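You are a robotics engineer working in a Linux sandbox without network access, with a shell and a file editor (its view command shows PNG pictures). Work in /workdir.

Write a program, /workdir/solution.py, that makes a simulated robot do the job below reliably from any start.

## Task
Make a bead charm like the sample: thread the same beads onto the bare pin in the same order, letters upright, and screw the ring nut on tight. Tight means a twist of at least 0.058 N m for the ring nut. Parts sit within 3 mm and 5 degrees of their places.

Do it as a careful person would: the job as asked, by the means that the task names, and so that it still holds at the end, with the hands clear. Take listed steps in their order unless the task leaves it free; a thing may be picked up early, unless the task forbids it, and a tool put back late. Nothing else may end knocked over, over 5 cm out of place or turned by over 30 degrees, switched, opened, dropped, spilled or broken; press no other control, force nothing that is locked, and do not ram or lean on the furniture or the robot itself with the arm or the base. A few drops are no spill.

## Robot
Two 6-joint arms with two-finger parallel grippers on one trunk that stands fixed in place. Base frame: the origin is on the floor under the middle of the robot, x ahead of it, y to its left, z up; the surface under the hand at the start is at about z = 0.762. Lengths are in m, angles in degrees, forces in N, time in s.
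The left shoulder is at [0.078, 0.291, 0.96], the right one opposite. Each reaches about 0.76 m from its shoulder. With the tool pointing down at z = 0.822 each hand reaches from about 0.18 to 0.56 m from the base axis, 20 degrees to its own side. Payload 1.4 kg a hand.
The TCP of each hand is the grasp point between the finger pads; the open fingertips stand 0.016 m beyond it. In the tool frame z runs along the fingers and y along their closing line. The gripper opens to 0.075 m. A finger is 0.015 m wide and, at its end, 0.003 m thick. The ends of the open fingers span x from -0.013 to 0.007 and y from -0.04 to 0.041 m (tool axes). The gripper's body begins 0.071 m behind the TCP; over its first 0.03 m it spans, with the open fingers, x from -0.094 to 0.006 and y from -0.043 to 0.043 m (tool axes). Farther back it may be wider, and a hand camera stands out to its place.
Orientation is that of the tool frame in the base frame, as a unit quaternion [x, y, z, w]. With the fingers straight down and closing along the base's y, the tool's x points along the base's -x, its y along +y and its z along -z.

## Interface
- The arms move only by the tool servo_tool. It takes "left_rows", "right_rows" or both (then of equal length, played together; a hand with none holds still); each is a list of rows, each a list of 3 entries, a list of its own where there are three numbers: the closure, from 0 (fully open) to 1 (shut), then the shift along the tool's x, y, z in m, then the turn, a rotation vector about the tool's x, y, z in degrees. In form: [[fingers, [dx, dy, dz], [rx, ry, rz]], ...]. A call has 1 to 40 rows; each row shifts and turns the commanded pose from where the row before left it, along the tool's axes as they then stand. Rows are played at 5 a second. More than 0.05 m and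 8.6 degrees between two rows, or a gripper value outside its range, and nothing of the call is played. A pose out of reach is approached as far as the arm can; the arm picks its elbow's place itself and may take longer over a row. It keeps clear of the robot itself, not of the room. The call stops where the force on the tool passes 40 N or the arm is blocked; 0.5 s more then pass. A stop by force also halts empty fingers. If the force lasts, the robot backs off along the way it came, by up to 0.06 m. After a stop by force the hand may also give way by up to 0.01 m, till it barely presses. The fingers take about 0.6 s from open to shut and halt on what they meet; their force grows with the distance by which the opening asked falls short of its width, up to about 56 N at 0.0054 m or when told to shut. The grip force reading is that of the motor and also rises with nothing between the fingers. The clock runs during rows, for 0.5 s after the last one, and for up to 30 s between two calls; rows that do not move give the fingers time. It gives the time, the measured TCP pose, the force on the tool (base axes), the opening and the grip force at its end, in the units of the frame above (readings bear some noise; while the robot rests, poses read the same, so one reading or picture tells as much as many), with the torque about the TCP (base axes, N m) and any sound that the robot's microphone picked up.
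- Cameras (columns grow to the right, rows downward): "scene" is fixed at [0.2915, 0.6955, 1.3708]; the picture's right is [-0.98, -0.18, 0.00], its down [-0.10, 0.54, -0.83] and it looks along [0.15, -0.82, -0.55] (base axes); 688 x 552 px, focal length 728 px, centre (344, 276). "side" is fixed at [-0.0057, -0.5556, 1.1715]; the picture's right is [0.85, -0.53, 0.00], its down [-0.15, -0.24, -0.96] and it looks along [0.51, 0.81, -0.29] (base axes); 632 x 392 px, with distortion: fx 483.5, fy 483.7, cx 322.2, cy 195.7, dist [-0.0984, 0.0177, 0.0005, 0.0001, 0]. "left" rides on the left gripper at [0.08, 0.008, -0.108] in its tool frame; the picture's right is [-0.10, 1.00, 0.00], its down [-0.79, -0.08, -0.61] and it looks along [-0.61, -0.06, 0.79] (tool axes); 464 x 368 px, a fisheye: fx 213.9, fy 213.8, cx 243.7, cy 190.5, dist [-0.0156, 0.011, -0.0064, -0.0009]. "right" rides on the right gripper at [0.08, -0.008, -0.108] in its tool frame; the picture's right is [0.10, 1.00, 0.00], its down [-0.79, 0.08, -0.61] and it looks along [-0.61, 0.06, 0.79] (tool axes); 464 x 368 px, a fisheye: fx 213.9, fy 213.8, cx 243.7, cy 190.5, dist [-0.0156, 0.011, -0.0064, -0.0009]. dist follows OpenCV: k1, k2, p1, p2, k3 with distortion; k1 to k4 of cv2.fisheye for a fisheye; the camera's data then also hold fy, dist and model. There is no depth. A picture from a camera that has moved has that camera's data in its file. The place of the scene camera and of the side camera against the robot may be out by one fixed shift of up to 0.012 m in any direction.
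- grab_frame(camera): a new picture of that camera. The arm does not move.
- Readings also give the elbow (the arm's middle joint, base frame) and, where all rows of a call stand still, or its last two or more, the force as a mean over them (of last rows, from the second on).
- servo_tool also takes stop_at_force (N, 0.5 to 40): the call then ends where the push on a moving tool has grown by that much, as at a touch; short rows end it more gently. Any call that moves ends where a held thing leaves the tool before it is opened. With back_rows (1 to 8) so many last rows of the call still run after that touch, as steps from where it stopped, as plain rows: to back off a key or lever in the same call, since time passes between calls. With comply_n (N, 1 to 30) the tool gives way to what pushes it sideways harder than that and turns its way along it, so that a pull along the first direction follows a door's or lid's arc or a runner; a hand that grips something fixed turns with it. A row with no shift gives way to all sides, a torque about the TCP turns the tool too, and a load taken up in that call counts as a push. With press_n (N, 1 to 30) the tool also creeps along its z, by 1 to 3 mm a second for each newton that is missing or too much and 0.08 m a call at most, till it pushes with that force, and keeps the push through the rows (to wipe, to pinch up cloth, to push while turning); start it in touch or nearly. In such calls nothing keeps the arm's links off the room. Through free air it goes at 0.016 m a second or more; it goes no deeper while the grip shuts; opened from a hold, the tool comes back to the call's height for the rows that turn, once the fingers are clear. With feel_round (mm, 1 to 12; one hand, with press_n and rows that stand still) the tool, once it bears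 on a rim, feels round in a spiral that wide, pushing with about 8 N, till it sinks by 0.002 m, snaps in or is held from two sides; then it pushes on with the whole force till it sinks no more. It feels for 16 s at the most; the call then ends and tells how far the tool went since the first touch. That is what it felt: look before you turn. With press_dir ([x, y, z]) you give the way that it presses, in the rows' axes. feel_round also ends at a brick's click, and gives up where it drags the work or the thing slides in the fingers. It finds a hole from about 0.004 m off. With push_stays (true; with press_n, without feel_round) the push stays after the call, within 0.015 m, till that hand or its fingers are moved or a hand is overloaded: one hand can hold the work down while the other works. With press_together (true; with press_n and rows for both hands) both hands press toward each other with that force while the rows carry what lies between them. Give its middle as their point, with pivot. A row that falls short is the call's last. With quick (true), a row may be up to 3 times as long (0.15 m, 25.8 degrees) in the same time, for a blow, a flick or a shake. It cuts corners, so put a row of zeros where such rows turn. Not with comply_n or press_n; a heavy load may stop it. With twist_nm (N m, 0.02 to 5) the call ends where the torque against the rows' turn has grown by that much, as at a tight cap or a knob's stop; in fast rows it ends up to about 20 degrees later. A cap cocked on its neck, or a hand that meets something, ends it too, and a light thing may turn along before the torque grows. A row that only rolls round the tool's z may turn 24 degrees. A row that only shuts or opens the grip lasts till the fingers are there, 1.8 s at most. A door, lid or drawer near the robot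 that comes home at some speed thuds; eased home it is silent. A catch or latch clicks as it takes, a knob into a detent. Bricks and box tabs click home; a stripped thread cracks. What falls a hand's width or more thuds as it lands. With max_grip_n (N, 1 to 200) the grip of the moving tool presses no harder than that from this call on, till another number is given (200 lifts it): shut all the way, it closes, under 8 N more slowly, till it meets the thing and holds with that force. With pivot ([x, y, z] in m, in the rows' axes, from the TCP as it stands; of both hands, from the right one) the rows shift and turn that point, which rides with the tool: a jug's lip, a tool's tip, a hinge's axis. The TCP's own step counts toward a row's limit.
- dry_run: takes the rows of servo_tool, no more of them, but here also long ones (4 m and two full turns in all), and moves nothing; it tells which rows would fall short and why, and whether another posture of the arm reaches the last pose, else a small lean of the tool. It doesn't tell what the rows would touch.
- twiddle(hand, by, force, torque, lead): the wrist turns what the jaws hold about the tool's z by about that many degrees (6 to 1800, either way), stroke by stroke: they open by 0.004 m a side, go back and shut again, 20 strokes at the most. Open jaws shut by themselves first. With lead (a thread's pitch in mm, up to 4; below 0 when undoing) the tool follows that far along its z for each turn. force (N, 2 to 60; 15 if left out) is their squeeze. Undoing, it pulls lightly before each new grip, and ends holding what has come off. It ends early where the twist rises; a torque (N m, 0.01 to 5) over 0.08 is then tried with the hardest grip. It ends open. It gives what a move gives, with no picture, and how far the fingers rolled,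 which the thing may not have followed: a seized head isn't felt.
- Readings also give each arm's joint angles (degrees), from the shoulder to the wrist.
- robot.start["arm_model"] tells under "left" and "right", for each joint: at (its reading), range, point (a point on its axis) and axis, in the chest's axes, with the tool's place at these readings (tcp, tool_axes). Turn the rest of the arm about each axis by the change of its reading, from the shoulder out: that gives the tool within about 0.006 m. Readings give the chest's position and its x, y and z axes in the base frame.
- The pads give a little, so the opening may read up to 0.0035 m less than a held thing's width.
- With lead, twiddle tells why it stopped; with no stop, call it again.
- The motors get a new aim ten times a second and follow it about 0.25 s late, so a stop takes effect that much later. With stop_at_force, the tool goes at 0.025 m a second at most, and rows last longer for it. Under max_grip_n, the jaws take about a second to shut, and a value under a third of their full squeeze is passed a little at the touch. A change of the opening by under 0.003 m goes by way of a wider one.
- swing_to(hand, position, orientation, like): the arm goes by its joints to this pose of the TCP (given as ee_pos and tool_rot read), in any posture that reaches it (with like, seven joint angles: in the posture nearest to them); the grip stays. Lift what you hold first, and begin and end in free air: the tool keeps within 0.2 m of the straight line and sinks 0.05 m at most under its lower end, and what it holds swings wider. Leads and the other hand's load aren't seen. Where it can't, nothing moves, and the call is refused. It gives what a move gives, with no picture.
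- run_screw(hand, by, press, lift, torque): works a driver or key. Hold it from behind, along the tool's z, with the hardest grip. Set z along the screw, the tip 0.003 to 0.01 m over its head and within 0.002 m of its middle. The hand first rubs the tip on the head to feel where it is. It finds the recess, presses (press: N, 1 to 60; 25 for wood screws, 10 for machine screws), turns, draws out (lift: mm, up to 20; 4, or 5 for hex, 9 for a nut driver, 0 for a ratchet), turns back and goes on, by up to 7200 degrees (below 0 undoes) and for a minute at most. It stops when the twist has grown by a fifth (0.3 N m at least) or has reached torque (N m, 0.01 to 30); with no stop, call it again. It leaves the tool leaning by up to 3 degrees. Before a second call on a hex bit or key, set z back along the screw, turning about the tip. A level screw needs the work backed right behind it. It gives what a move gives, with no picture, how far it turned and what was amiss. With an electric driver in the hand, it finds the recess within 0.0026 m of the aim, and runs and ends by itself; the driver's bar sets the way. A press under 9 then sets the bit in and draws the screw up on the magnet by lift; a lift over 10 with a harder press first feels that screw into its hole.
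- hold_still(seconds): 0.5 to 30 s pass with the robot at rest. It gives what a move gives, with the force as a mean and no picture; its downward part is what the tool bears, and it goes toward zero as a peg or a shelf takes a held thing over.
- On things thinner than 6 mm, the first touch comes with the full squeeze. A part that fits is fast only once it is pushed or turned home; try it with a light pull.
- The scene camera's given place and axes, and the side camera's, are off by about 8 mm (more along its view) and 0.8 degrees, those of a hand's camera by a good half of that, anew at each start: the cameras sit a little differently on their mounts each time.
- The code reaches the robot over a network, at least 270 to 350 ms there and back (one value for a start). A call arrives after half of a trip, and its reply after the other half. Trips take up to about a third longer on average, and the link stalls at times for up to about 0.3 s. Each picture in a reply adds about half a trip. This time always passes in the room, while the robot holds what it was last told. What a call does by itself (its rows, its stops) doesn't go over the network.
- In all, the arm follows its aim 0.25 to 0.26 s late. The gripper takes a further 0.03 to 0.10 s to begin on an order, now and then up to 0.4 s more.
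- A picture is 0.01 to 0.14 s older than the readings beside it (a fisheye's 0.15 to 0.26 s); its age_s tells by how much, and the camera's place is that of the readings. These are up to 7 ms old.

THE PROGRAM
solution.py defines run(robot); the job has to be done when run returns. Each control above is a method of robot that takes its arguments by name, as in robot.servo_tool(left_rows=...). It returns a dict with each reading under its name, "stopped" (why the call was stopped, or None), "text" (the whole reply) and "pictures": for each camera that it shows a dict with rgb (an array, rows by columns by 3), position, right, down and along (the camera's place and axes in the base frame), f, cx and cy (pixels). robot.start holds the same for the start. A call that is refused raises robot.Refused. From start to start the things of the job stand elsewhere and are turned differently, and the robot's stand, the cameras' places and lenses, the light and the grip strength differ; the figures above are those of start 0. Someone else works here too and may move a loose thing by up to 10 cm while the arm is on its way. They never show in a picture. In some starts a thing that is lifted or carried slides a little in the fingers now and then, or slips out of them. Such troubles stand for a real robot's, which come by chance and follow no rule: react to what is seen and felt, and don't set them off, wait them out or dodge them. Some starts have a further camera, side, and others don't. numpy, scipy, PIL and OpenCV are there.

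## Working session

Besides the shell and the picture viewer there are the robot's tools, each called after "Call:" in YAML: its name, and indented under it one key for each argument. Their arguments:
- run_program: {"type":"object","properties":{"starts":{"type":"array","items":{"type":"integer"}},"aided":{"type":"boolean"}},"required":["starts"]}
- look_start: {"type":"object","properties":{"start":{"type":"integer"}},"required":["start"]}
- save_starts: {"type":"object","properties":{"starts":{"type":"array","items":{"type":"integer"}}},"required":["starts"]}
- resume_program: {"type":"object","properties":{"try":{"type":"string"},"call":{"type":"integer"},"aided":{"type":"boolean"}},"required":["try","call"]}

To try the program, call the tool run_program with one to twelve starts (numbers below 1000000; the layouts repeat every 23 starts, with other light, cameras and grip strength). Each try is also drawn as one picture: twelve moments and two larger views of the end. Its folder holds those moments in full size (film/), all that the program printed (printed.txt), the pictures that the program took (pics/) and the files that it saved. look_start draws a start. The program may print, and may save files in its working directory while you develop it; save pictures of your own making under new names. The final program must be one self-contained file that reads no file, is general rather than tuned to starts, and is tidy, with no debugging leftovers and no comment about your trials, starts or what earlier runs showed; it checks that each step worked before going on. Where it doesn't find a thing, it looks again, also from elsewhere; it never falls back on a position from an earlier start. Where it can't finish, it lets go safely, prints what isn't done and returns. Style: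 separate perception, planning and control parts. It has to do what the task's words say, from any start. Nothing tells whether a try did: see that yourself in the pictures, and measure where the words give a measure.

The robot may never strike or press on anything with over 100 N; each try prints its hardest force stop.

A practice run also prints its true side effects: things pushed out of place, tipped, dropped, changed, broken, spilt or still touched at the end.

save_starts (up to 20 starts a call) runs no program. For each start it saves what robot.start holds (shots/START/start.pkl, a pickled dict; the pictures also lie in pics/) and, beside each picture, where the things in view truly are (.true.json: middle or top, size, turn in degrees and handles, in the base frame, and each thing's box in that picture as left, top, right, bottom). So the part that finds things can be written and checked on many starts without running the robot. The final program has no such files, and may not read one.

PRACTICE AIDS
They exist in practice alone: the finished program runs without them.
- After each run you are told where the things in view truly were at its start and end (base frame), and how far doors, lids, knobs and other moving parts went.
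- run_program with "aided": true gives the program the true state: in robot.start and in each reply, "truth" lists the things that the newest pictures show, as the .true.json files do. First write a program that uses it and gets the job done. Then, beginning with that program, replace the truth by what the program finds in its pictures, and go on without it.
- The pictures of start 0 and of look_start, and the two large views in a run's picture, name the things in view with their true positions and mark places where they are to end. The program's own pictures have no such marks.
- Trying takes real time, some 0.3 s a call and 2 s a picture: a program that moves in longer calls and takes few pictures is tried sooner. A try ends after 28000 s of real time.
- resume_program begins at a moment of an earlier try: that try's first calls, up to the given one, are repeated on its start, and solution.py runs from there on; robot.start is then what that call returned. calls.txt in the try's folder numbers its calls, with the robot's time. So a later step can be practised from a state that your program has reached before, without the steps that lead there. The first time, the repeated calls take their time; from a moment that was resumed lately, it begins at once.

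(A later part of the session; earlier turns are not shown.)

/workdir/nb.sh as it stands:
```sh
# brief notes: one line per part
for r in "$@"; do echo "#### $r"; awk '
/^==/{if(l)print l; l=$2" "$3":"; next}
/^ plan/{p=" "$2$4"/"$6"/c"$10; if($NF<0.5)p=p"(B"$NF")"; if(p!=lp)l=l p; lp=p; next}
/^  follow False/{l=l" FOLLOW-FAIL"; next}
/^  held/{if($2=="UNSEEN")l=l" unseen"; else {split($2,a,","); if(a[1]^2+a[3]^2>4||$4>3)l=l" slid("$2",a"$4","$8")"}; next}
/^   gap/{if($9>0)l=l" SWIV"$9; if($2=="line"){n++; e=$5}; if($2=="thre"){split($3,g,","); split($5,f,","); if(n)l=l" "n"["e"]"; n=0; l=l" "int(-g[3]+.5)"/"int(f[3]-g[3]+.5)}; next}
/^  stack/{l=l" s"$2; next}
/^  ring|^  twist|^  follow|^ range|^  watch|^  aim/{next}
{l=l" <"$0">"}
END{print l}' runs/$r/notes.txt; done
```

Call:
run_program:
  starts: [31,32,34,37,44,33,42,41,36,39,43,24]
  aided: true

```text
start 31: the program ran to its end; ended at 1593 s after 1023 calls; force stops 0; side effects: none; picture: runs/028_start31/film.png
truly, at the start (base frame, m): black disc bead middle [0.416, 0.115, 0.772], turned 154.0 degrees; teal barrel bead middle [0.388, 0.025, 0.773], turned 44.0 degrees; green letter bead middle [0.636, 0.206, 0.771], turned -5.0 degrees; yellow letter bead middle [0.466, 0.189, 0.777], turned 134.0 degrees; orange letter bead middle [0.412, -0.157, 0.771], turned -34.0 degrees; pink letter bead middle [0.45, 0.065, 0.771], turned 68.0 degrees; white disc bead middle [0.528, -0.106, 0.768], turned -49.0 degrees; purple round bead middle [0.343, 0.081, 0.771], turned -105.0 degrees; ring nut middle [0.45, 0.009, 0.779], turned -164.0 degrees; yellow disc bead middle [0.365, 0.147, 0.774], turned -87.0 degrees; red round bead middle [0.417, 0.205, 0.777], turned -88.0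 degrees; bead board middle [0.444, 0.206, 0.765], turned -87.0 degrees; charm pin middle [0.51, 0.005, 0.855], turned -90.0 degrees; white letter bead middle [0.469, 0.263, 0.777], turned -79.0 degrees; blue barrel bead middle [0.527, 0.211, 0.779], turned -96.0 degrees
truly, at the end (base frame, m): black disc bead middle [0.51, 0.005, 0.796], turned -179.0 degrees; teal barrel bead middle [0.509, 0.005, 0.813], turned 38.0 degrees; green letter bead middle [0.51, 0.005, 0.833], turned -35.0 degrees; yellow letter bead middle [0.51, 0.005, 0.851], turned 55.0 degrees; orange letter bead middle [0.51, 0.005, 0.869], turned -52.0 degrees; pink letter bead middle [0.51, 0.005, 0.887], turned 96.0 degrees; white disc bead middle [0.51, 0.005, 0.902], turned -52.0 degrees; purple round bead middle [0.51, 0.005, 0.917], turned -124.0 degrees; ring nut middle [0.51, 0.005, 0.944], turned 88.0 degrees; folder middle [0.445, 0.479, 0.81], turned -88.0 degrees; folder middle [0.445, 0.483, 0.8], turned -93.0 degrees; folder middle [0.445, 0.501, 0.79], turned -85.0 degrees; folder middle [0.445, 0.491, 0.778], turned -92.0 degrees; folder middle [0.445, 0.495, 0.766], turned -87.0 degrees; paste tub lid middle [0.46, 0.752, 0.908], turned -90.0 degrees; white letter bead middle [0.469, 0.263, 0.777], turned -79.0 degrees
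The charm is made and its nut is tight.

start 32: the program ran to its end; ended at 1184 s after 639 calls; force stops 0; side effects: none; picture: runs/028_start32/film.png
truly, at the start (base frame, m): black disc bead middle [0.45, 0.338, 0.768], turned 104.0 degrees; teal barrel bead middle [0.466, -0.061, 0.773], turned -123.0 degrees; green letter bead middle [0.367, -0.045, 0.771], turned -121.0 degrees; yellow letter bead middle [0.552, 0.113, 0.771], turned -72.0 degrees; orange letter bead middle [0.347, 0.319, 0.771], turned -13.0 degrees; pink letter bead middle [0.595, 0.04, 0.771], turned 119.0 degrees; white disc bead middle [0.588, 0.312, 0.771], turned 50.0 degrees; purple round bead middle [0.67, 0.218, 0.771], turned 37.0 degrees; ring nut middle [0.376, 0.065, 0.779], turned 126.0 degrees; sample charm middle [0.571, -0.118, 0.866], turned -103.0 degrees; red round bead middle [0.471, 0.205, 0.777], turned -84.0 degrees; yellow disc bead middle [0.422, 0.144, 0.774], turned -83.0 degrees; white letter bead middle [0.519, 0.266, 0.777], turned -75.0 degrees; bead board middle [0.498, 0.208, 0.765], turned -83.0 degrees; folder middle [0.445, 0.529, 0.81], turned -88.0 degrees; folder middle [0.445, 0.533, 0.8], turned -93.0 degrees
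truly, at the end (base frame, m): black disc bead middle [0.509, 0.055, 0.796], turned -28.0 degrees; teal barrel bead middle [0.51, 0.055, 0.813], turned -136.0 degrees; green letter bead middle [0.51, 0.055, 0.833], turned -51.0 degrees; yellow letter bead middle [0.509, 0.055, 0.851], turned -162.0 degrees; orange letter bead middle [0.509, 0.055, 0.869], turned -63.0 degrees; pink letter bead middle [0.509, 0.055, 0.887], turned 28.0 degrees; white disc bead middle [0.51, 0.055, 0.902], turned -89.0 degrees; purple round bead middle [0.51, 0.055, 0.917], turned 27.0 degrees; ring nut middle [0.51, 0.055, 0.944], turned 81.0 degrees; folder middle [0.445, 0.529, 0.81], turned -88.0 degrees; folder middle [0.445, 0.533, 0.8], turned -93.0 degrees; folder middle [0.445, 0.551, 0.79], turned -85.0 degrees; folder middle [0.445, 0.541, 0.778], turned -92.0 degrees; folder middle [0.445, 0.545, 0.766], turned -87.0 degrees; sample charm middle [0.571, -0.118, 0.866], turned -103.0 degrees; paste tub lid middle [0.46, 0.802, 0.908], turned -90.0 degrees
The charm is made and its nut is tight.

start 34: the program ran to its end; ended at 1196 s after 670 calls; force stops 1, the hardest at 40 N; side effects: none; picture: runs/028_start34/film.png
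truly, at the start (base frame, m): black disc bead middle [0.405, 0.173, 0.774], turned 149.0 degrees; teal barrel bead middle [0.343, 0.232, 0.773], turned -159.0 degrees; green letter bead middle [0.346, 0.159, 0.771], turned -74.0 degrees; yellow letter bead middle [0.458, 0.222, 0.775], turned 130.0 degrees; orange letter bead middle [0.618, 0.062, 0.771], turned 70.0 degrees; pink letter bead middle [0.601, 0.237, 0.771], turned -69.0 degrees; white disc bead middle [0.42, -0.163, 0.768], turned 116.0 degrees; purple round bead middle [0.406, -0.088, 0.771], turned 26.0 degrees; ring nut middle [0.414, -0.219, 0.779], turned -128.0 degrees; yellow disc bead middle [0.403, 0.075, 0.774], turned -90.0 degrees; red round bead middle [0.458, 0.13, 0.777], turned -91.0 degrees; bead board middle [0.485, 0.13, 0.765], turned -90.0 degrees; white letter bead middle [0.513, 0.185, 0.777], turned -82.0 degrees; charm pin middle [0.51, -0.045, 0.855], turned -90.0 degrees; blue barrel bead middle [0.568, 0.13, 0.779], turned -99.0 degrees; folder middle [0.445, 0.429, 0.81], turned -88.0 degrees
truly, at the end (base frame, m): black disc bead middle [0.51, -0.046, 0.796], turned 81.0 degrees; teal barrel bead middle [0.51, -0.045, 0.813], turned 43.0 degrees; green letter bead middle [0.509, -0.046, 0.833], turned -175.0 degrees; yellow letter bead middle [0.51, -0.046, 0.851], turned 19.0 degrees; orange letter bead middle [0.51, -0.046, 0.869], turned 22.0 degrees; pink letter bead middle [0.51, -0.046, 0.887], turned -158.0 degrees; white disc bead middle [0.51, -0.046, 0.902], turned 116.0 degrees; purple round bead middle [0.51, -0.046, 0.917], turned -2.0 degrees; ring nut middle [0.51, -0.045, 0.944], turned 145.0 degrees; folder middle [0.445, 0.429, 0.81], turned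 -88.0 degrees; folder middle [0.445, 0.433, 0.8], turned -93.0 degrees; folder middle [0.445, 0.451, 0.79], turned -85.0 degrees; folder middle [0.445, 0.441, 0.778], turned -92.0 degrees; folder middle [0.445, 0.445, 0.766], turned -87.0 degrees; paste tub lid middle [0.46, 0.702, 0.908], turned -90.0 degrees; sample charm middle [0.624, -0.266, 0.866], turned -109.0 degrees
The charm is made and its nut is tight.

start 37: the program ran to its end; ended at 87 s after 32 calls; force stops 0; side effects: none; picture: runs/028_start37/film.png
truly, at the start (base frame, m): black disc bead middle [0.49, -0.149, 0.768], turned -110.0 degrees; teal barrel bead middle [0.36, -0.1, 0.773], turned -94.0 degrees; green letter bead middle [0.343, 0.156, 0.771], turned 92.0 degrees; yellow letter bead middle [0.349, 0.233, 0.771], turned -156.0 degrees; orange letter bead middle [0.562, -0.022, 0.771], turned -144.0 degrees; pink letter bead middle [0.347, -0.042, 0.771], turned -168.0 degrees; white disc bead middle [0.643, 0.169, 0.768], turned -37.0 degrees; purple round bead middle [0.453, 0.002, 0.771], turned 55.0 degrees; ring nut middle [0.344, 0.011, 0.779], turned -48.0 degrees; yellow disc bead middle [0.403, 0.075, 0.774], turned -90.0 degrees; red round bead middle [0.458, 0.13, 0.777], turned -91.0 degrees; charm pin middle [0.51, -0.045, 0.855], turned -90.0 degrees; bead board middle [0.485, 0.13, 0.765], turned -90.0 degrees; white letter bead middle [0.513, 0.185, 0.777], turned -82.0 degrees; blue barrel bead middle [0.568, 0.13, 0.779], turned -99.0 degrees; folder middle [0.445, 0.429, 0.81], turned -88.0 degrees
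truly, at the end (base frame, m): black disc bead middle [0.49, -0.149, 0.768], turned -110.0 degrees; teal barrel bead middle [0.36, -0.1, 0.773], turned -94.0 degrees; green letter bead middle [0.343, 0.156, 0.771], turned 92.0 degrees; yellow letter bead middle [0.349, 0.233, 0.771], turned -156.0 degrees; orange letter bead middle [0.562, -0.022, 0.771], turned -144.0 degrees; pink letter bead middle [0.347, -0.042, 0.771], turned -168.0 degrees; white disc bead middle [0.643, 0.169, 0.768], turned -37.0 degrees; purple round bead middle [0.453, 0.002, 0.771], turned 55.0 degrees; ring nut middle [0.344, 0.011, 0.779], turned -48.0 degrees; folder middle [0.445, 0.429, 0.81], turned -88.0 degrees; folder middle [0.445, 0.433, 0.8], turned -93.0 degrees; folder middle [0.445, 0.451, 0.79], turned -85.0 degrees; folder middle [0.445, 0.441, 0.778], turned -92.0 degrees; folder middle [0.445, 0.445, 0.766], turned -87.0 degrees; paste tub middle [0.46, 0.702, 0.836], turned -90.0 degrees; charm pin middle [0.51, -0.045, 0.855], turned -90.0 degrees
Stopped: the sample couldn't be read. Not done: the whole charm.

start 44: the program ran to its end; ended at 1443 s after 911 calls; force stops 0; side effects: none; picture: runs/028_start44/film.png
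truly, at the start (base frame, m): black disc bead middle [0.35, -0.11, 0.768], turned -25.0 degrees; teal barrel bead middle [0.42, 0.006, 0.773], turned 10.0 degrees; green letter bead middle [0.683, 0.28, 0.771], turned -109.0 degrees; yellow letter bead middle [0.351, 0.18, 0.771], turned -44.0 degrees; orange letter bead middle [0.498, -0.131, 0.771], turned -37.0 degrees; pink letter bead middle [0.404, -0.061, 0.771], turned -104.0 degrees; white disc bead middle [0.43, -0.151, 0.768], turned 43.0 degrees; purple round bead middle [0.415, 0.179, 0.777], turned -105.0 degrees; ring nut middle [0.667, 0.176, 0.779], turned -25.0 degrees; folder middle [0.445, 0.479, 0.81], turned -88.0 degrees; folder middle [0.445, 0.483, 0.8], turned -93.0 degrees; folder middle [0.445, 0.501, 0.79], turned -85.0 degrees; folder middle [0.445, 0.491, 0.778], turned -92.0 degrees; folder middle [0.445, 0.495, 0.766], turned -87.0 degrees; charm pin middle [0.51, 0.005, 0.855], turned -90.0 degrees; paste tub lid middle [0.46, 0.752, 0.908], turned -90.0 degrees
truly, at the end (base frame, m): black disc bead middle [0.51, 0.005, 0.796], turned -66.0 degrees; teal barrel bead middle [0.51, 0.005, 0.813], turned -50.0 degrees; green letter bead middle [0.51, 0.005, 0.833], turned 180.0 degrees; yellow letter bead middle [0.51, 0.005, 0.851], turned -156.0 degrees; orange letter bead middle [0.51, 0.005, 0.869], turned -108.0 degrees; pink letter bead middle [0.51, 0.005, 0.887], turned 159.0 degrees; white disc bead middle [0.51, 0.005, 0.902], turned 1.0 degrees; purple round bead middle [0.51, 0.005, 0.917], turned -179.0 degrees; ring nut middle [0.51, 0.005, 0.944], turned -90.0 degrees; folder middle [0.445, 0.479, 0.81], turned -88.0 degrees; folder middle [0.445, 0.483, 0.8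], turned -93.0 degrees; folder middle [0.445, 0.501, 0.79], turned -85.0 degrees; folder middle [0.445, 0.491, 0.778], turned -92.0 degrees; folder middle [0.445, 0.495, 0.766], turned -87.0 degrees; paste tub lid middle [0.46, 0.752, 0.908], turned -90.0 degrees; sample charm middle [0.592, -0.11, 0.866], turned -81.0 degrees
The charm is made and its nut is tight.

start 33: the program ran to its end; ended at 1386 s after 756 calls; force stops 0; side effects: none; picture: runs/028_start33/film.png
truly, at the start (base frame, m): black disc bead middle [0.316, 0.022, 0.768], turned 87.0 degrees; teal barrel bead middle [0.337, -0.119, 0.773], turned -111.0 degrees; green letter bead middle [0.61, 0.108, 0.771], turned -22.0 degrees; yellow letter bead middle [0.455, 0.062, 0.777], turned -113.0 degrees; orange letter bead middle [0.409, -0.001, 0.771], turned 25.0 degrees; pink letter bead middle [0.365, -0.197, 0.771], turned -42.0 degrees; white disc bead middle [0.294, 0.21, 0.768], turned -57.0 degrees; purple round bead middle [0.495, 0.075, 0.777], turned 153.0 degrees; ring nut middle [0.473, -0.194, 0.779], turned 11.0 degrees; yellow disc bead middle [0.338, 0.083, 0.774], turned -90.0 degrees; red round bead middle [0.393, 0.138, 0.777], turned -91.0 degrees; charm pin middle [0.46, -0.045, 0.855], turned -90.0 degrees; bead board middle [0.42, 0.138, 0.765], turned -90.0 degrees; white letter bead middle [0.448, 0.193, 0.777], turned -82.0 degrees; blue barrel bead middle [0.503, 0.138, 0.779], turned -99.0 degrees; sample charm middle [0.549, -0.249, 0.866], turned -83.0 degrees
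truly, at the end (base frame, m): black disc bead middle [0.46, -0.045, 0.796], turned 49.0 degrees; teal barrel bead middle [0.46, -0.045, 0.813], turned -65.0 degrees; green letter bead middle [0.46, -0.045, 0.833], turned -77.0 degrees; yellow letter bead middle [0.459, -0.045, 0.851], turned -134.0 degrees; orange letter bead middle [0.46, -0.045, 0.869], turned 19.0 degrees; pink letter bead middle [0.459, -0.045, 0.887], turned -65.0 degrees; white disc bead middle [0.46, -0.045, 0.902], turned 170.0 degrees; purple round bead middle [0.46, -0.045, 0.917], turned 130.0 degrees; ring nut middle [0.46, -0.045, 0.944], turned -47.0 degrees; folder middle [0.395, 0.429, 0.81], turned -88.0 degrees; folder middle [0.395, 0.433, 0.8], turned -93.0 degrees; folder middle [0.395, 0.451, 0.79], turned -85.0 degrees; folder middle [0.395, 0.441, 0.778], turned -92.0 degrees; folder middle [0.395, 0.445, 0.766], turned -87.0 degrees; paste tub lid middle [0.41, 0.702, 0.908], turned -90.0 degrees; sample charm middle [0.549, -0.249, 0.866], turned -83.0 degrees
The charm is made and its nut is tight.

start 42: the program ran to its end; ended at 1243 s after 622 calls; force stops 0; side effects: none; picture: runs/028_start42/film.png
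truly, at the start (base frame, m): black disc bead middle [0.458, -0.2, 0.768], turned 86.0 degrees; teal barrel bead middle [0.413, -0.12, 0.773], turned 61.0 degrees; green letter bead middle [0.371, -0.251, 0.771], turned -1.0 degrees; yellow letter bead middle [0.322, 0.186, 0.771], turned -78.0 degrees; orange letter bead middle [0.387, 0.127, 0.777], turned 172.0 degrees; pink letter bead middle [0.476, -0.058, 0.773], turned 85.0 degrees; white disc bead middle [0.66, 0.159, 0.768], turned 108.0 degrees; purple round bead middle [0.392, 0.012, 0.777], turned 162.0 degrees; ring nut middle [0.533, -0.151, 0.779], turned 160.0 degrees; yellow disc bead middle [0.332, 0.014, 0.774], turned -91.0 degrees; red round bead middle [0.388, 0.069, 0.777], turned -92.0 degrees; charm pin middle [0.46, -0.095, 0.855], turned -90.0 degrees; bead board middle [0.415, 0.068, 0.765], turned -91.0 degrees; white letter bead middle [0.444, 0.123, 0.777], turned -83.0 degrees; blue barrel bead middle [0.498, 0.067, 0.779], turned -100.0 degrees; folder middle [0.395, 0.379, 0.81], turned -88.0 degrees
truly, at the end (base frame, m): black disc bead middle [0.46, -0.096, 0.796], turned 98.0 degrees; teal barrel bead middle [0.46, -0.096, 0.813], turned 61.0 degrees; green letter bead middle [0.46, -0.095, 0.833], turned 13.0 degrees; yellow letter bead middle [0.46, -0.096, 0.851], turned -172.0 degrees; orange letter bead middle [0.46, -0.096, 0.869], turned 103.0 degrees; pink letter bead middle [0.46, -0.096, 0.887], turned 11.0 degrees; white disc bead middle [0.46, -0.096, 0.902], turned 48.0 degrees; purple round bead middle [0.46, -0.096, 0.917], turned 133.0 degrees; ring nut middle [0.46, -0.095, 0.944], turned 140.0 degrees; paste tub lid middle [0.41, 0.652, 0.908], turned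 -90.0 degrees; folder middle [0.395, 0.379, 0.81], turned -88.0 degrees; folder middle [0.395, 0.383, 0.8], turned -93.0 degrees; folder middle [0.395, 0.401, 0.79], turned -85.0 degrees; folder middle [0.395, 0.391, 0.778], turned -92.0 degrees; folder middle [0.395, 0.395, 0.766], turned -87.0 degrees; charm pin middle [0.46, -0.095, 0.855], turned -92.0 degrees
The charm is made and its nut is tight.

start 41: the program ran to its end; ended at 1150 s after 580 calls; force stops 0; side effects: none; picture: runs/028_start41/film.png
truly, at the start (base frame, m): black disc bead middle [0.626, 0.021, 0.768], turned -112.0 degrees; teal barrel bead middle [0.588, -0.077, 0.773], turned -37.0 degrees; green letter bead middle [0.43, 0.188, 0.771], turned 133.0 degrees; yellow letter bead middle [0.312, -0.05, 0.771], turned -30.0 degrees; orange letter bead middle [0.597, 0.118, 0.771], turned 26.0 degrees; pink letter bead middle [0.41, -0.052, 0.771], turned -142.0 degrees; white disc bead middle [0.302, 0.174, 0.768], turned -46.0 degrees; purple round bead middle [0.408, 0.126, 0.777], turned 159.0 degrees; ring nut middle [0.371, -0.108, 0.779], turned -84.0 degrees; charm pin middle [0.46, -0.095, 0.855], turned -90.0 degrees; yellow disc bead middle [0.353, 0.025, 0.774], turned -90.0 degrees; red round bead middle [0.408, 0.08, 0.777], turned -91.0 degrees; white letter bead middle [0.463, 0.135, 0.777], turned -82.0 degrees; bead board middle [0.435, 0.08, 0.765], turned -90.0 degrees; folder middle [0.395, 0.379, 0.81], turned -88.0 degrees; sample charm middle [0.448, -0.24, 0.866], turned -85.0 degrees
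truly, at the end (base frame, m): black disc bead middle [0.46, -0.095, 0.796], turned -121.0 degrees; teal barrel bead middle [0.46, -0.095, 0.813], turned -41.0 degrees; green letter bead middle [0.459, -0.095, 0.833], turned 32.0 degrees; yellow letter bead middle [0.46, -0.095, 0.851], turned -70.0 degrees; orange letter bead middle [0.46, -0.095, 0.869], turned -55.0 degrees; pink letter bead middle [0.46, -0.095, 0.887], turned -145.0 degrees; white disc bead middle [0.46, -0.095, 0.902], turned -119.0 degrees; purple round bead middle [0.46, -0.095, 0.917], turned 120.0 degrees; ring nut middle [0.46, -0.095, 0.944], turned 152.0 degrees; sample charm middle [0.448, -0.24, 0.866], turned -85.0 degrees; paste tub lid middle [0.41, 0.652, 0.908], turned -90.0 degrees; folder middle [0.395, 0.379, 0.81], turned -88.0 degrees; folder middle [0.395, 0.383, 0.8], turned -93.0 degrees; folder middle [0.395, 0.401, 0.79], turned -85.0 degrees; folder middle [0.395, 0.391, 0.778], turned -92.0 degrees; folder middle [0.395, 0.395, 0.766], turned -87.0 degrees
The charm is made and its nut is tight.

start 36: the program ran to its end; ended at 1174 s after 673 calls; force stops 0; side effects: none; picture: runs/028_start36/film.png
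truly, at the start (base frame, m): black disc bead middle [0.47, -0.152, 0.768], turned 2.0 degrees; teal barrel bead middle [0.311, 0.251, 0.773], turned 19.0 degrees; green letter bead middle [0.386, -0.094, 0.771], turned 139.0 degrees; yellow letter bead middle [0.532, 0.177, 0.777], turned -2.0 degrees; orange letter bead middle [0.542, 0.044, 0.774], turned 72.0 degrees; pink letter bead middle [0.546, -0.197, 0.771], turned 163.0 degrees; white disc bead middle [0.571, 0.134, 0.768], turned -77.0 degrees; purple round bead middle [0.526, -0.015, 0.771], turned 98.0 degrees; ring nut middle [0.39, -0.026, 0.779], turned 147.0 degrees; yellow disc bead middle [0.34, 0.074, 0.774], turned -94.0 degrees; red round bead middle [0.399, 0.125, 0.777], turned -95.0 degrees; charm pin middle [0.46, -0.045, 0.855], turned -90.0 degrees; bead board middle [0.426, 0.123, 0.765], turned -94.0 degrees; white letter bead middle [0.458, 0.176, 0.777], turned -86.0 degrees; blue barrel bead middle [0.509, 0.117, 0.779], turned -103.0 degrees; folder middle [0.395, 0.429, 0.81], turned -88.0 degrees
truly, at the end (base frame, m): black disc bead middle [0.459, -0.045, 0.796], turned 11.0 degrees; teal barrel bead middle [0.459, -0.045, 0.813], turned -44.0 degrees; green letter bead middle [0.46, -0.045, 0.833], turned 123.0 degrees; yellow letter bead middle [0.459, -0.045, 0.851], turned -38.0 degrees; orange letter bead middle [0.46, -0.045, 0.869], turned 53.0 degrees; pink letter bead middle [0.46, -0.045, 0.887], turned -150.0 degrees; white disc bead middle [0.46, -0.045, 0.902], turned -111.0 degrees; purple round bead middle [0.46, -0.045, 0.917], turned 108.0 degrees; ring nut middle [0.46, -0.045, 0.944], turned 96.0 degrees; folder middle [0.395, 0.429, 0.81], turned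 -88.0 degrees; folder middle [0.395, 0.433, 0.8], turned -93.0 degrees; folder middle [0.395, 0.451, 0.79], turned -85.0 degrees; folder middle [0.395, 0.441, 0.778], turned -92.0 degrees; folder middle [0.395, 0.445, 0.766], turned -87.0 degrees; paste tub lid middle [0.41, 0.702, 0.908], turned -90.0 degrees; charm pin middle [0.46, -0.045, 0.855], turned -89.0 degrees
The charm is made and its nut is tight.

start 39: the program ran to its end; ended at 1209 s after 587 calls; force stops 0; side effects: none; picture: runs/028_start39/film.png
truly, at the start (base frame, m): black disc bead middle [0.453, 0.01, 0.768], turned -24.0 degrees; teal barrel bead middle [0.584, 0.087, 0.773], turned 18.0 degrees; green letter bead middle [0.25, 0.26, 0.771], turned -34.0 degrees; yellow letter bead middle [0.288, 0.083, 0.771], turned 92.0 degrees; orange letter bead middle [0.508, 0.017, 0.771], turned -89.0 degrees; pink letter bead middle [0.388, -0.065, 0.771], turned -131.0 degrees; white disc bead middle [0.247, 0.065, 0.768], turned 13.0 degrees; purple round bead middle [0.242, 0.314, 0.771], turned -93.0 degrees; ring nut middle [0.256, 0.01, 0.779], turned 177.0 degrees; yellow disc bead middle [0.303, 0.175, 0.774], turned -90.0 degrees; red round bead middle [0.358, 0.23, 0.777], turned -91.0 degrees; bead board middle [0.385, 0.23, 0.765], turned -90.0 degrees; charm pin middle [0.41, 0.055, 0.855], turned -90.0 degrees; white letter bead middle [0.413, 0.285, 0.777], turned -82.0 degrees; blue barrel bead middle [0.468, 0.23, 0.779], turned -99.0 degrees; folder middle [0.345, 0.529, 0.81], turned -88.0 degrees
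truly, at the end (base frame, m): black disc bead middle [0.41, 0.055, 0.796], turned -86.0 degrees; teal barrel bead middle [0.41, 0.055, 0.813], turned 8.0 degrees; green letter bead middle [0.41, 0.056, 0.833], turned 54.0 degrees; yellow letter bead middle [0.41, 0.055, 0.851], turned 63.0 degrees; orange letter bead middle [0.41, 0.055, 0.869], turned -26.0 degrees; pink letter bead middle [0.41, 0.055, 0.887], turned -119.0 degrees; white disc bead middle [0.41, 0.055, 0.902], turned 88.0 degrees; purple round bead middle [0.41, 0.055, 0.917], turned 146.0 degrees; ring nut middle [0.41, 0.055, 0.944], turned -2.0 degrees; folder middle [0.345, 0.529, 0.81], turned -88.0 degrees; folder middle [0.345, 0.533, 0.8], turned -93.0 degrees; folder middle [0.345, 0.551, 0.79], turned -85.0 degrees; folder middle [0.345, 0.541, 0.778], turned -92.0 degrees; folder middle [0.345, 0.545, 0.766], turned -87.0 degrees; white letter bead middle [0.413, 0.285, 0.777], turned -82.0 degrees; red round bead middle [0.358, 0.23, 0.777], turned -91.0 degrees
The charm is made and its nut is tight.

start 43: the program ran to its end; ended at 1153 s after 612 calls; force stops 0; side effects: none; picture: runs/028_start43/film.png
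truly, at the start (base frame, m): black disc bead middle [0.614, 0.235, 0.768], turned -59.0 degrees; teal barrel bead middle [0.45, 0.115, 0.779], turned 140.0 degrees; green letter bead middle [0.369, -0.05, 0.771], turned -180.0 degrees; yellow letter bead middle [0.421, 0.245, 0.771], turned -82.0 degrees; orange letter bead middle [0.41, -0.258, 0.771], turned 63.0 degrees; pink letter bead middle [0.382, 0.015, 0.771], turned -171.0 degrees; white disc bead middle [0.58, -0.078, 0.768], turned -87.0 degrees; purple round bead middle [0.429, -0.119, 0.771], turned 172.0 degrees; ring nut middle [0.44, -0.169, 0.779], turned 117.0 degrees; folder middle [0.395, 0.429, 0.81], turned -88.0 degrees; folder middle [0.395, 0.433, 0.8], turned -93.0 degrees; folder middle [0.395, 0.451, 0.79], turned -85.0 degrees; folder middle [0.395, 0.441, 0.778], turned -92.0 degrees; folder middle [0.395, 0.445, 0.766], turned -87.0 degrees; paste tub lid middle [0.41, 0.702, 0.908], turned -90.0 degrees; charm pin middle [0.46, -0.045, 0.855], turned -90.0 degrees
truly, at the end (base frame, m): black disc bead middle [0.46, -0.045, 0.796], turned -115.0 degrees; teal barrel bead middle [0.46, -0.045, 0.813], turned 132.0 degrees; green letter bead middle [0.46, -0.046, 0.833], turned -150.0 degrees; yellow letter bead middle [0.46, -0.046, 0.851], turned 129.0 degrees; orange letter bead middle [0.46, -0.046, 0.869], turned 114.0 degrees; pink letter bead middle [0.46, -0.046, 0.887], turned -141.0 degrees; white disc bead middle [0.46, -0.046, 0.902], turned -87.0 degrees; purple round bead middle [0.46, -0.045, 0.917], turned 148.0 degrees; ring nut middle [0.46, -0.045, 0.944], turned 145.0 degrees; folder middle [0.395, 0.429, 0.81], turned -88.0 degrees; folder middle [0.395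, 0.433, 0.8], turned -93.0 degrees; folder middle [0.395, 0.451, 0.79], turned -85.0 degrees; folder middle [0.395, 0.441, 0.778], turned -92.0 degrees; folder middle [0.395, 0.445, 0.766], turned -87.0 degrees; paste tub lid middle [0.41, 0.702, 0.908], turned -90.0 degrees; charm pin middle [0.46, -0.045, 0.855], turned -91.0 degrees
The charm is made and its nut is tight.

start 24: the program ran to its end; ended at 1308 s after 731 calls; force stops 0; side effects: none; picture: runs/028_start24/film.png
truly, at the start (base frame, m): black disc bead middle [0.512, 0.04, 0.768], turned 96.0 degrees; teal barrel bead middle [0.583, 0.231, 0.773], turned -29.0 degrees; green letter bead middle [0.454, -0.039, 0.771], turned -69.0 degrees; yellow letter bead middle [0.33, 0.013, 0.771], turned 52.0 degrees; orange letter bead middle [0.297, 0.075, 0.771], turned 165.0 degrees; pink letter bead middle [0.506, -0.01, 0.771], turned 25.0 degrees; white disc bead middle [0.395, 0.025, 0.768], turned -116.0 degrees; purple round bead middle [0.701, 0.201, 0.771], turned 47.0 degrees; ring nut middle [0.407, 0.081, 0.779], turned 147.0 degrees; yellow disc bead middle [0.353, 0.175, 0.774], turned -90.0 degrees; charm pin middle [0.46, 0.055, 0.855], turned -90.0 degrees; red round bead middle [0.408, 0.23, 0.777], turned -91.0 degrees; bead board middle [0.435, 0.23, 0.765], turned -90.0 degrees; white letter bead middle [0.463, 0.285, 0.777], turned -82.0 degrees; blue barrel bead middle [0.518, 0.23, 0.779], turned -99.0 degrees
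truly, at the end (base frame, m): black disc bead middle [0.46, 0.055, 0.796], turned 90.0 degrees; teal barrel bead middle [0.461, 0.055, 0.813], turned -77.0 degrees; green letter bead middle [0.46, 0.055, 0.833], turned -61.0 degrees; yellow letter bead middle [0.46, 0.055, 0.851], turned 19.0 degrees; orange letter bead middle [0.46, 0.055, 0.869], turned 110.0 degrees; pink letter bead middle [0.46, 0.055, 0.887], turned 18.0 degrees; white disc bead middle [0.46, 0.055, 0.902], turned -129.0 degrees; purple round bead middle [0.46, 0.055, 0.917], turned -22.0 degrees; ring nut middle [0.46, 0.055, 0.944], turned 80.0 degrees; folder middle [0.395, 0.529, 0.81], turned -88.0 degrees; folder middle [0.395, 0.533, 0.8], turned -93.0 degrees; folder middle [0.395, 0.551, 0.79], turned -85.0 degrees; folder middle [0.395, 0.541, 0.778], turned -92.0 degrees; folder middle [0.395, 0.545, 0.766], turned -87.0 degrees; red round bead middle [0.408, 0.23, 0.777], turned -91.0 degrees; white letter bead middle [0.463, 0.285, 0.777], turned -82.0 degrees
The charm is made and its nut is tight.
```

```bash
cd /workdir; cat runs/028_start37/notes.txt; sh nb.sh 028_start31 028_start44 028_start34 | cut -c1-420
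```

```text
 read btEKAMbp -0.65
 > look_at
 read btEKAMbp -0.83
!! survey Unfinished the sample couldn't be read
 > recover
end t 87.00 calls 33 cpu 54
#### 028_start31
 < read btEKAMwp 0.13> <survey t 41.60 tip -7.5,-7.3 btEKAMwp things 14 missing []>
black disc: L-28/35r10/c4.8 L-120/30r-10/c10.8 L-99/-5/c9.8 L-59/30r10/c10.8 L-65/30r10/c4.6 2[0.4,-0.6,2.3] 4/7 5/8 2[0.7,-0.7,2.2] -2/0 2[0.7,-0.7,2.0] -2/0 2[0.8,-0.4,2.9] 5/7 6/8 2[0.6,-0.5,2.2] -2/0 2[0.4,-0.2,2.7] -2/0 3[0.1,-0.7,2.2] 5/8 5/8 2[0.6,-0.7,2.6] -2/0 2[0.2,-0.2,2.7] -3/0 2[0.2,-0.8,2.4] 4/7 5/8 <!! thread Setback the pin doesn't go into the hole> < > recover> < > set_down> L-30/35/c0.0 L-30/35/c0.2
teal barrel: L-40/35/c0.0 < gone> < > look_at> R50/35/c0.0(B0.48) R50/35/c0.0 3[0.4,-0.2,0.6] 10/9 s-0.96 s0.26
green letter: L-6/35/c0.0 L-4/35/c0.1 2[0.2,0.2,-0.0] 1/0 3[0.8,0.4,0.0] 3/3 11/11 s-0.95 s0.48
yellow letter: L45/35/c0.3 1[-0.1,-0.3,0.1] 8/8 10/10 s-0.95 s0.47
orange letter: L-33/35/c0.2 3[-0.6,0.5,-0.4] 11/11 s0.51 s-0.56 < > jog> s0.57 s-0.52 < > jog> s0.45 s-0.53 < > jog> s-0.75 s0.39
pink letter: L-23/40/c0.8 L-20/40/c0.8 2[0.3,0.4,1.2] 0/0 2[-0.7,0.6,0.9] 4/4 9/11 s0.67 s-0.81 < > jog> s-0.80 s0.62
white disc: R20/35/c0.0 R20/35/c0.1 2[-0.9,-0.3,1.7] 3/4 10/11 s-0.61 s0.60
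purple round: R50/35/c0.0 R50/35/c0.1 4[-0.6,-0.2,0.9] 0/1 3[-0.4,0.4,0.1] 0/0 1[-0.2,0.2,1.0] -3/-3 1[-0.3,-0.8,0.8] 0/1 1[-0.1,-0.6,0.9] 1/2 2[0.1,0.1,0.6] 0/1 2[-0.8,0.1,1.0] 1/2 2[-0.6,0.4,0.7] 0/1 3[-0.1,-0.1,0.9] 0/1 1[-0.6,-0.4,1.2] 5/6 11/11 s0.69 s-0.87 < > jog> s0.05 s0.51
ring nut: R9/50/c4.6 R6/50/c2.8 FOLLOW-FAIL <!! pick Setback the ring nut is no longer between the fingers> < > recover> L6/50/c2.7 L4/50/c4.4 4[-0.1,0.3,0.7] 4/5 < > look_at> < read btEKAMwp 0.14> <end t 1592.60 calls 1024 cpu 217>
#### 028_start44
 < read btEKAMwp 0.12> <survey t 40.20 tip 1.6,-13.9 btEKAMwp things 15 missing []>
black disc: R30/35/c0.0 R30/35/c0.1 4[0.3,-0.4,0.4] 6/6 10/11 s0.42 s-0.55 < > jog> s-0.96 s0.38
teal barrel: R40/35/c0.0 < gone> < > look_at> <  ROUTE 1 17.7,12.8,29.7> R50/35/c0.0(B0.48) R50/35/c0.1 FOLLOW-FAIL 3[0.2,0.2,-0.1] 1/0 3[0.6,-0.1,0.4] 0/0 4[0.3,-0.4,-0.2] 6/5 9/8 s-0.96 s0.29
green letter: L-8/40/c14.4 L-1/45*/c18.6 < > set_down> L-15/40/c0.2 L-8/40/c2.3 2[-0.2,0.1,-0.8] 5/4 12/11 s-0.95 s0.57
yellow letter: R136/40r-10/c3.6 R134/40r-10/c3.6 slid(2.0,-0.1,2.1,a0,t6) slid(-1.8,0.1,-1.9,a0,t4) 1[0.5,0.0,0.2] 3/2 11/11 s-0.95 s0.50
orange letter: R51/35/c0.1 R53/35/c0.2 2[-0.8,-0.1,0.7] 6/7 10/11 s-0.63 s0.34
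pink letter: R75/35/c0.1 R75/35/c0.2 2[0.1,0.3,0.7] 5/5 11/13 3[-0.4,-0.1,0.4] 0/0 1[0.1,0.3,0.2] 0/0 2[-0.2,-0.4,1.0] 0/0 2[0.5,-0.2,0.5] 0/0 4[-0.3,0.0,0.9] 3/3 10/11 1[-0.1,0.1,1.0] 8/9 11/11 2[-0.0,0.1,1.0] 1/0 1[0.2,-0.1,0.6] 0/0 2[-0.1,-0.1,0.1] 1/0 <!! thread Setback the pin doesn't go into the hole> < > recover> < > set_down> R30/35/c0.0 R33/35/c0.3 2[0.2,-0.1,0.5] 6/6 9/10 s-0.90 s0.66
white disc: R20/35/c0.0 R20/35/c0.1 2[-1.2,0.0,1.0] 0/0 2[-0.9,-0.3,0.8] 8/9 10/11 s-0.59 s0.48
purple round: R50/35/c0.0 2[-0.7,-0.3,1.1] 0/-1 1[-0.8,-0.5,0.4] 3/3 11/11 s-0.14 s0.47
ring nut: L-34/40/c2.6 < gone> L-57/40r10/c4.2(B0.32) < gone> L-21/40/c9.6(B0.36) L-18/40/c8.3 2[0.5,0.3,-0.0] 5/5 < > look_at> < read btEKAMwp 0.18> <end t 1442.80 calls 912 cpu 228>
#### 028_start34
 < read btEKAMwp 0.14> <survey t 40.60 tip -14.0,5.2 btEKAMwp things 14 missing []>
black disc: R60/35/c1.7 R61/35/c0.0 1[-0.5,0.1,1.8] 0/1 2[-0.5,0.2,1.9] 5/7 9/11 s0.43 s-0.69 < > jog> s-0.96 s0.51
teal barrel: L60/40/c0.8 L60/40/c0.9 1[-0.4,0.3,1.3] 4/4 10/11 s-0.96 s0.38
green letter: R108/35/c0.2 slid(1.5,-0.1,1.9,a0,t3) 1[0.2,0.3,-0.1] 6/4 12/12 s-0.96 s0.57
yellow letter: L43/45r-10/c8.2 L47/45r-10/c8.4 1[-0.8,0.1,2.5] 6/8 8/11 s-0.96 s0.43
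orange letter: L-23/40/c0.5 L-17/40/c24.4 < > set_down> L-120/-25/c4.5 L-120/-25/c5.5 <!! pick Setback the fingers can't get down to the orange letter bead> < > recover> L-108/-15/c13.0 L-106/-15/c12.6 <  TOUCH 6.40> slid(0.8,-0.6,6.3,a0,t90) 4[0.5,0.3,-0.1] 6/6 11/11 s-0.96 s0.51
pink letter: L23/40/c1.8 L24/40/c1.8 slid(1.7,-0.1,1.9,a0,t3) 3[0.4,0.5,0.6] 3/3 9/11 s-0.80 s0.51
white disc: R-0/35/c0.1 R0/35/c0.1 3[-2.3,-0.0,0.3] 0/0 3[-2.2,-0.0,0.8] 2/0 3[-2.5,-0.4,1.4] 0/0 2[-1.4,-0.3,0.6] 7/7 10/11 s-0.55 s0.29
purple round: R30/35/c0.0 slid(-1.5,-0.1,-1.9,a0,t2) 2[0.2,-0.5,1.0] 7/7 9/10 s-0.19 s0.47
ring nut: R54/30/c1.0 R58/30/c1.9 slid(-1.4,-0.1,-2.0,a0,t1) 3[-0.5,-0.6,0.9] 4/5 < > look_at> < read btEKAMwp 0.20> <end t 1195.70 calls 671 cpu 190>
```

View /workdir/runs/028_start37/film.png

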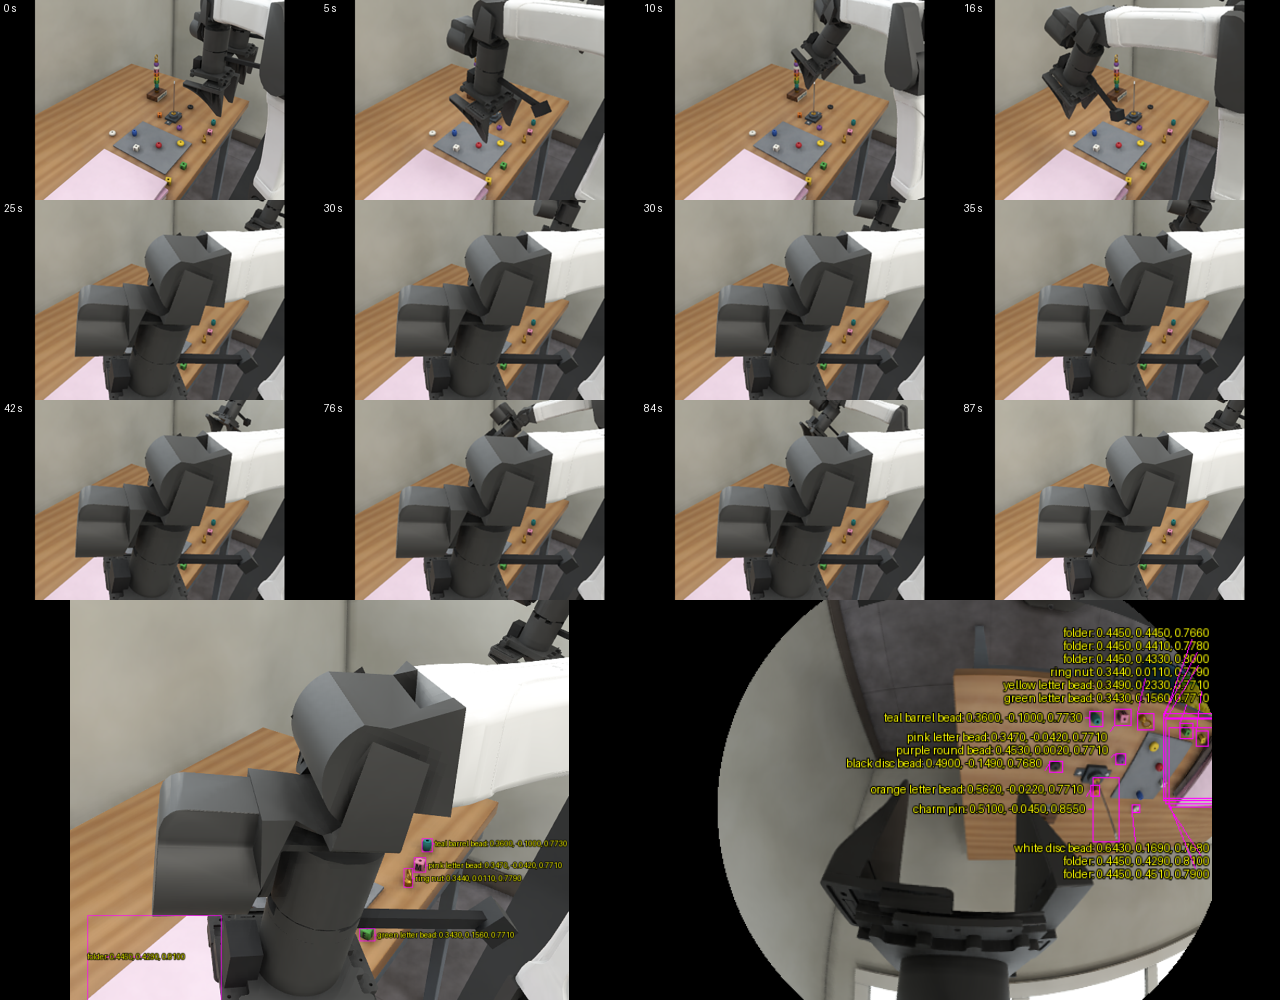

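```bash
cd /workdir; cat src/20_view.py | sed -n 1,135p; ls runs/028_start37/pics | grep png | tr '\n' ' '; python - <<'E'
import cv2,glob,numpy as np
F=sorted(glob.glob('/workdir/runs/028_start37/pics/*_right.png'))[-4:]+sorted(glob.glob('/workdir/runs/028_start37/pics/*_left.png'))[-2:]
I=[cv2.imread(f) for f in F]; cv2.imwrite('/workdir/v/a.png',np.vstack([np.hstack(I[:3]),np.hstack(I[3:])]))
E
```

```text
# ======================================================================================
# Perception: single pictures
# ======================================================================================

def step(x):
    return np.clip(0.5 + x / 2, 0, 1).astype(np.float32)


def grown(mask, pixels):
    disc = cv2.getStructuringElement(cv2.MORPH_ELLIPSE, (2 * pixels + 1, 2 * pixels + 1))
    return cv2.dilate(mask.astype(np.uint8), disc) > 0


def sample(image, pixels):
    flat = np.ascontiguousarray(pixels, np.float32).reshape(-1, 2)
    padded = np.resize(flat, (-(-len(flat) // 1000), 1000, 2))
    values = cv2.remap(image, padded, None, cv2.INTER_LINEAR, borderMode=cv2.BORDER_REPLICATE)
    return values.reshape(-1, *image.shape[2:])[:len(flat)].reshape(pixels.shape[:-1] + image.shape[2:])


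def tones_of(rgb):
    log = np.log(np.maximum(rgb, 0) + 8)
    return np.stack([log[..., 0] - log[..., 1], log[..., 2] - log[..., 1], log.mean(-1)], -1)


class View:
    """One picture of a hand's camera, with its lens, its colours and the best estimate of its pose."""

    def __init__(self, picture, opening):
        self.rgb = np.asarray(picture["rgb"], np.float32)
        self.focal = np.array([picture["f"], picture.get("fy", picture["f"])])
        self.centre = np.array([picture["cx"], picture["cy"]]) - 0.5
        self.fisheye = picture.get("model") == "fisheye"
        self.dist = np.asarray(picture.get("dist", np.zeros(4)))
        axes = np.array([picture["right"], picture["down"], picture["along"]]).T
        self.pose = self.as_read = Pose(np.array(picture["position"]), from_rotvec(to_rotvec(axes)))
        self.opening = opening
        self.clear = self.framed = self.shows(np.dstack(np.indices(self.rgb.shape[:2])[::-1]))
        tones = tones_of(cv2.GaussianBlur(self.rgb, (0, 0), 0.5))
        red, blue, bright = tones.transpose(2, 0, 1)
        wood = (red > 0.14) & (red < 0.45) & (blue < -0.15) & (blue > -0.55) & (bright > 4.0)
        self.wood_tone = np.median(tones[wood], axis=0) if wood.sum() > 1500 else np.float32([0.24, -0.30, 4.9])
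        self.tones = tones - self.wood_tone

    def _bend(self, r):
        k, r2 = self.dist, r * r
        return 1 + r2 * (k[0] + r2 * (k[1] + self.fisheye * r2 * (k[2] + r2 * k[3])))

    def project(self, points, pose=None):
        pose = pose or self.pose
        v = (np.asarray(points) - pose.p) @ pose.R
        off = np.maximum(np.hypot(v[..., 0], v[..., 1]), 1e-9)
        angle = np.minimum(np.arctan2(off, v[..., 2]), 1.5)
        r = angle if self.fisheye else np.minimum(np.tan(angle), 2)
        return self.centre + self.focal * v[..., :2] * (r * self._bend(r) / off)[..., None]

    def rays(self, pixels):
        """Directions in the camera's own axes."""
        m = (np.asarray(pixels, float) - self.centre) / self.focal
        bent = r = np.maximum(np.linalg.norm(m, axis=-1, keepdims=True), 1e-9)
        for _ in range(5):
            r = bent / self._bend(r)
        angle = r if self.fisheye else np.arctan(r)
        return np.concatenate([m / bent * np.sin(angle), np.cos(angle)], -1)

    def at_height(self, ray, z):
        direction = self.pose.R @ ray
        return self.pose.p + direction * (z - self.pose.p[2]) / min(direction[2], -1e-3)

    def scale(self, point):
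        """Pixels per metre at a point."""
        return self.focal[0] / norm(point - self.pose.p)

    def shows(self, pixels, margin=2.0):
        height, width = self.rgb.shape[:2]
        inside = np.all((pixels >= margin) & (pixels <= (width - 1 - margin, height - 1 - margin)), axis=-1)
        return inside & (np.linalg.norm((pixels - self.centre) / self.focal, axis=-1) < 1.06 - margin / self.focal[0])

    def is_clear(self, pixels):
        return sample(self.clear.astype(np.float32), pixels) > 0.99

    def above(self, point):
        """Which pixels lie higher than a point."""
        pixel, higher = self.project([point, point + MM * UP])
        return (np.dstack(np.indices(self.rgb.shape[:2])[::-1]) - pixel) @ (higher - pixel) > 0

    def hide_hand(self, mount):
        """Leave out the pixels that the camera's own hand covers."""
        covered = np.zeros(self.rgb.shape[:2], np.uint8)
        pieces = [finger[:, k:k + 2].reshape(-1, 3) for finger in finger_sections(self.opening, FINGER_Z)
                  for k in range(len(FINGER_Z) - 1)]
        pieces.append(MM * np.array(list(product((-94, 8), np.linspace(-54, 54, 7), (-66, -100, -200)))))
        for piece in pieces:
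            outline = cv2.convexHull(np.round(16 * self.project(piece, mount)).astype(np.int32))
            cv2.fillConvexPoly(covered, outline, 1, shift=4)
        self.clear = self.framed & ~grown(covered, 2)

    def likeness(self, hue, window=np.s_[:]):
        """For each pixel, from 0 to 1, how much it looks like the hue and unlike its possible surroundings."""
        chroma, bright = self.tones[window][..., :2], self.tones[window][..., 2]
        if hue in ("black", "white", "board"):
            own = np.float32(COLOURS.get(hue, BOARD)[:2])
            neutral = step((0.2 - np.linalg.norm(chroma - own, axis=-1)) / 0.08)
            not_pink = step((0.1 - (chroma - own) @ np.float32([0.7, 0.7])) / 0.04)
            return neutral * {"black": step((-0.45 - bright) / 0.15), "white": step((bright - 0.14) / 0.12) * not_pink,
                              "board": step((0.33 - np.abs(bright + 0.1)) / 0.08)}[hue]
        if hue == "wood":
            return step((0.15 - np.linalg.norm(chroma, axis=-1)) / 0.05) * step((bright + 0.55) / 0.1)
        rivals = [WOOD, BOARD, PAPER] + [tone for name, tone in COLOURS.items() if HUES[name] != hue]
        rate = np.zeros_like(bright)
        for own in (np.float32(tone[:2]) for name, tone in COLOURS.items() if HUES[name] == hue):
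            gaps = own - np.float32(rivals)[:, :2]
            normals = gaps / np.sum(gaps * gaps, axis=1, keepdims=True)
            nearest = (normals @ chroma.reshape(-1, 2).T - (normals @ own)[:, None]).min(0)
            rate = np.maximum(rate, step((nearest.reshape(rate.shape) + 0.5) / 0.25))
        return rate


@dataclass(eq=False)
class Blob:
    """A patch of one hue; `alone` is the share of its surroundings that is bare table or board."""
    hue: str
    ray: np.ndarray
    spread: float
    alone: float
    explained: bool = False

    def is_bead_sized(self, distance):
        return 10 * MM < self.spread * distance < 30 * MM


def find_blobs(view):
    ground = np.maximum(view.likeness("wood"), view.likeness("board"))
    likenesses = {hue: view.likeness(hue) for hue in sorted(set(HUES.values()))}
    blobs = []
000_left.png 000_right.png 000_scene.png 000_side.png 003_left.png 006_left.png 009_left.png 011_left.png 014_left.png 016_left.png 020_right.png 022_right.png 025_right.png 028_right.png 030_right.png 033_right.png 036_right.png 038_right.png 
```

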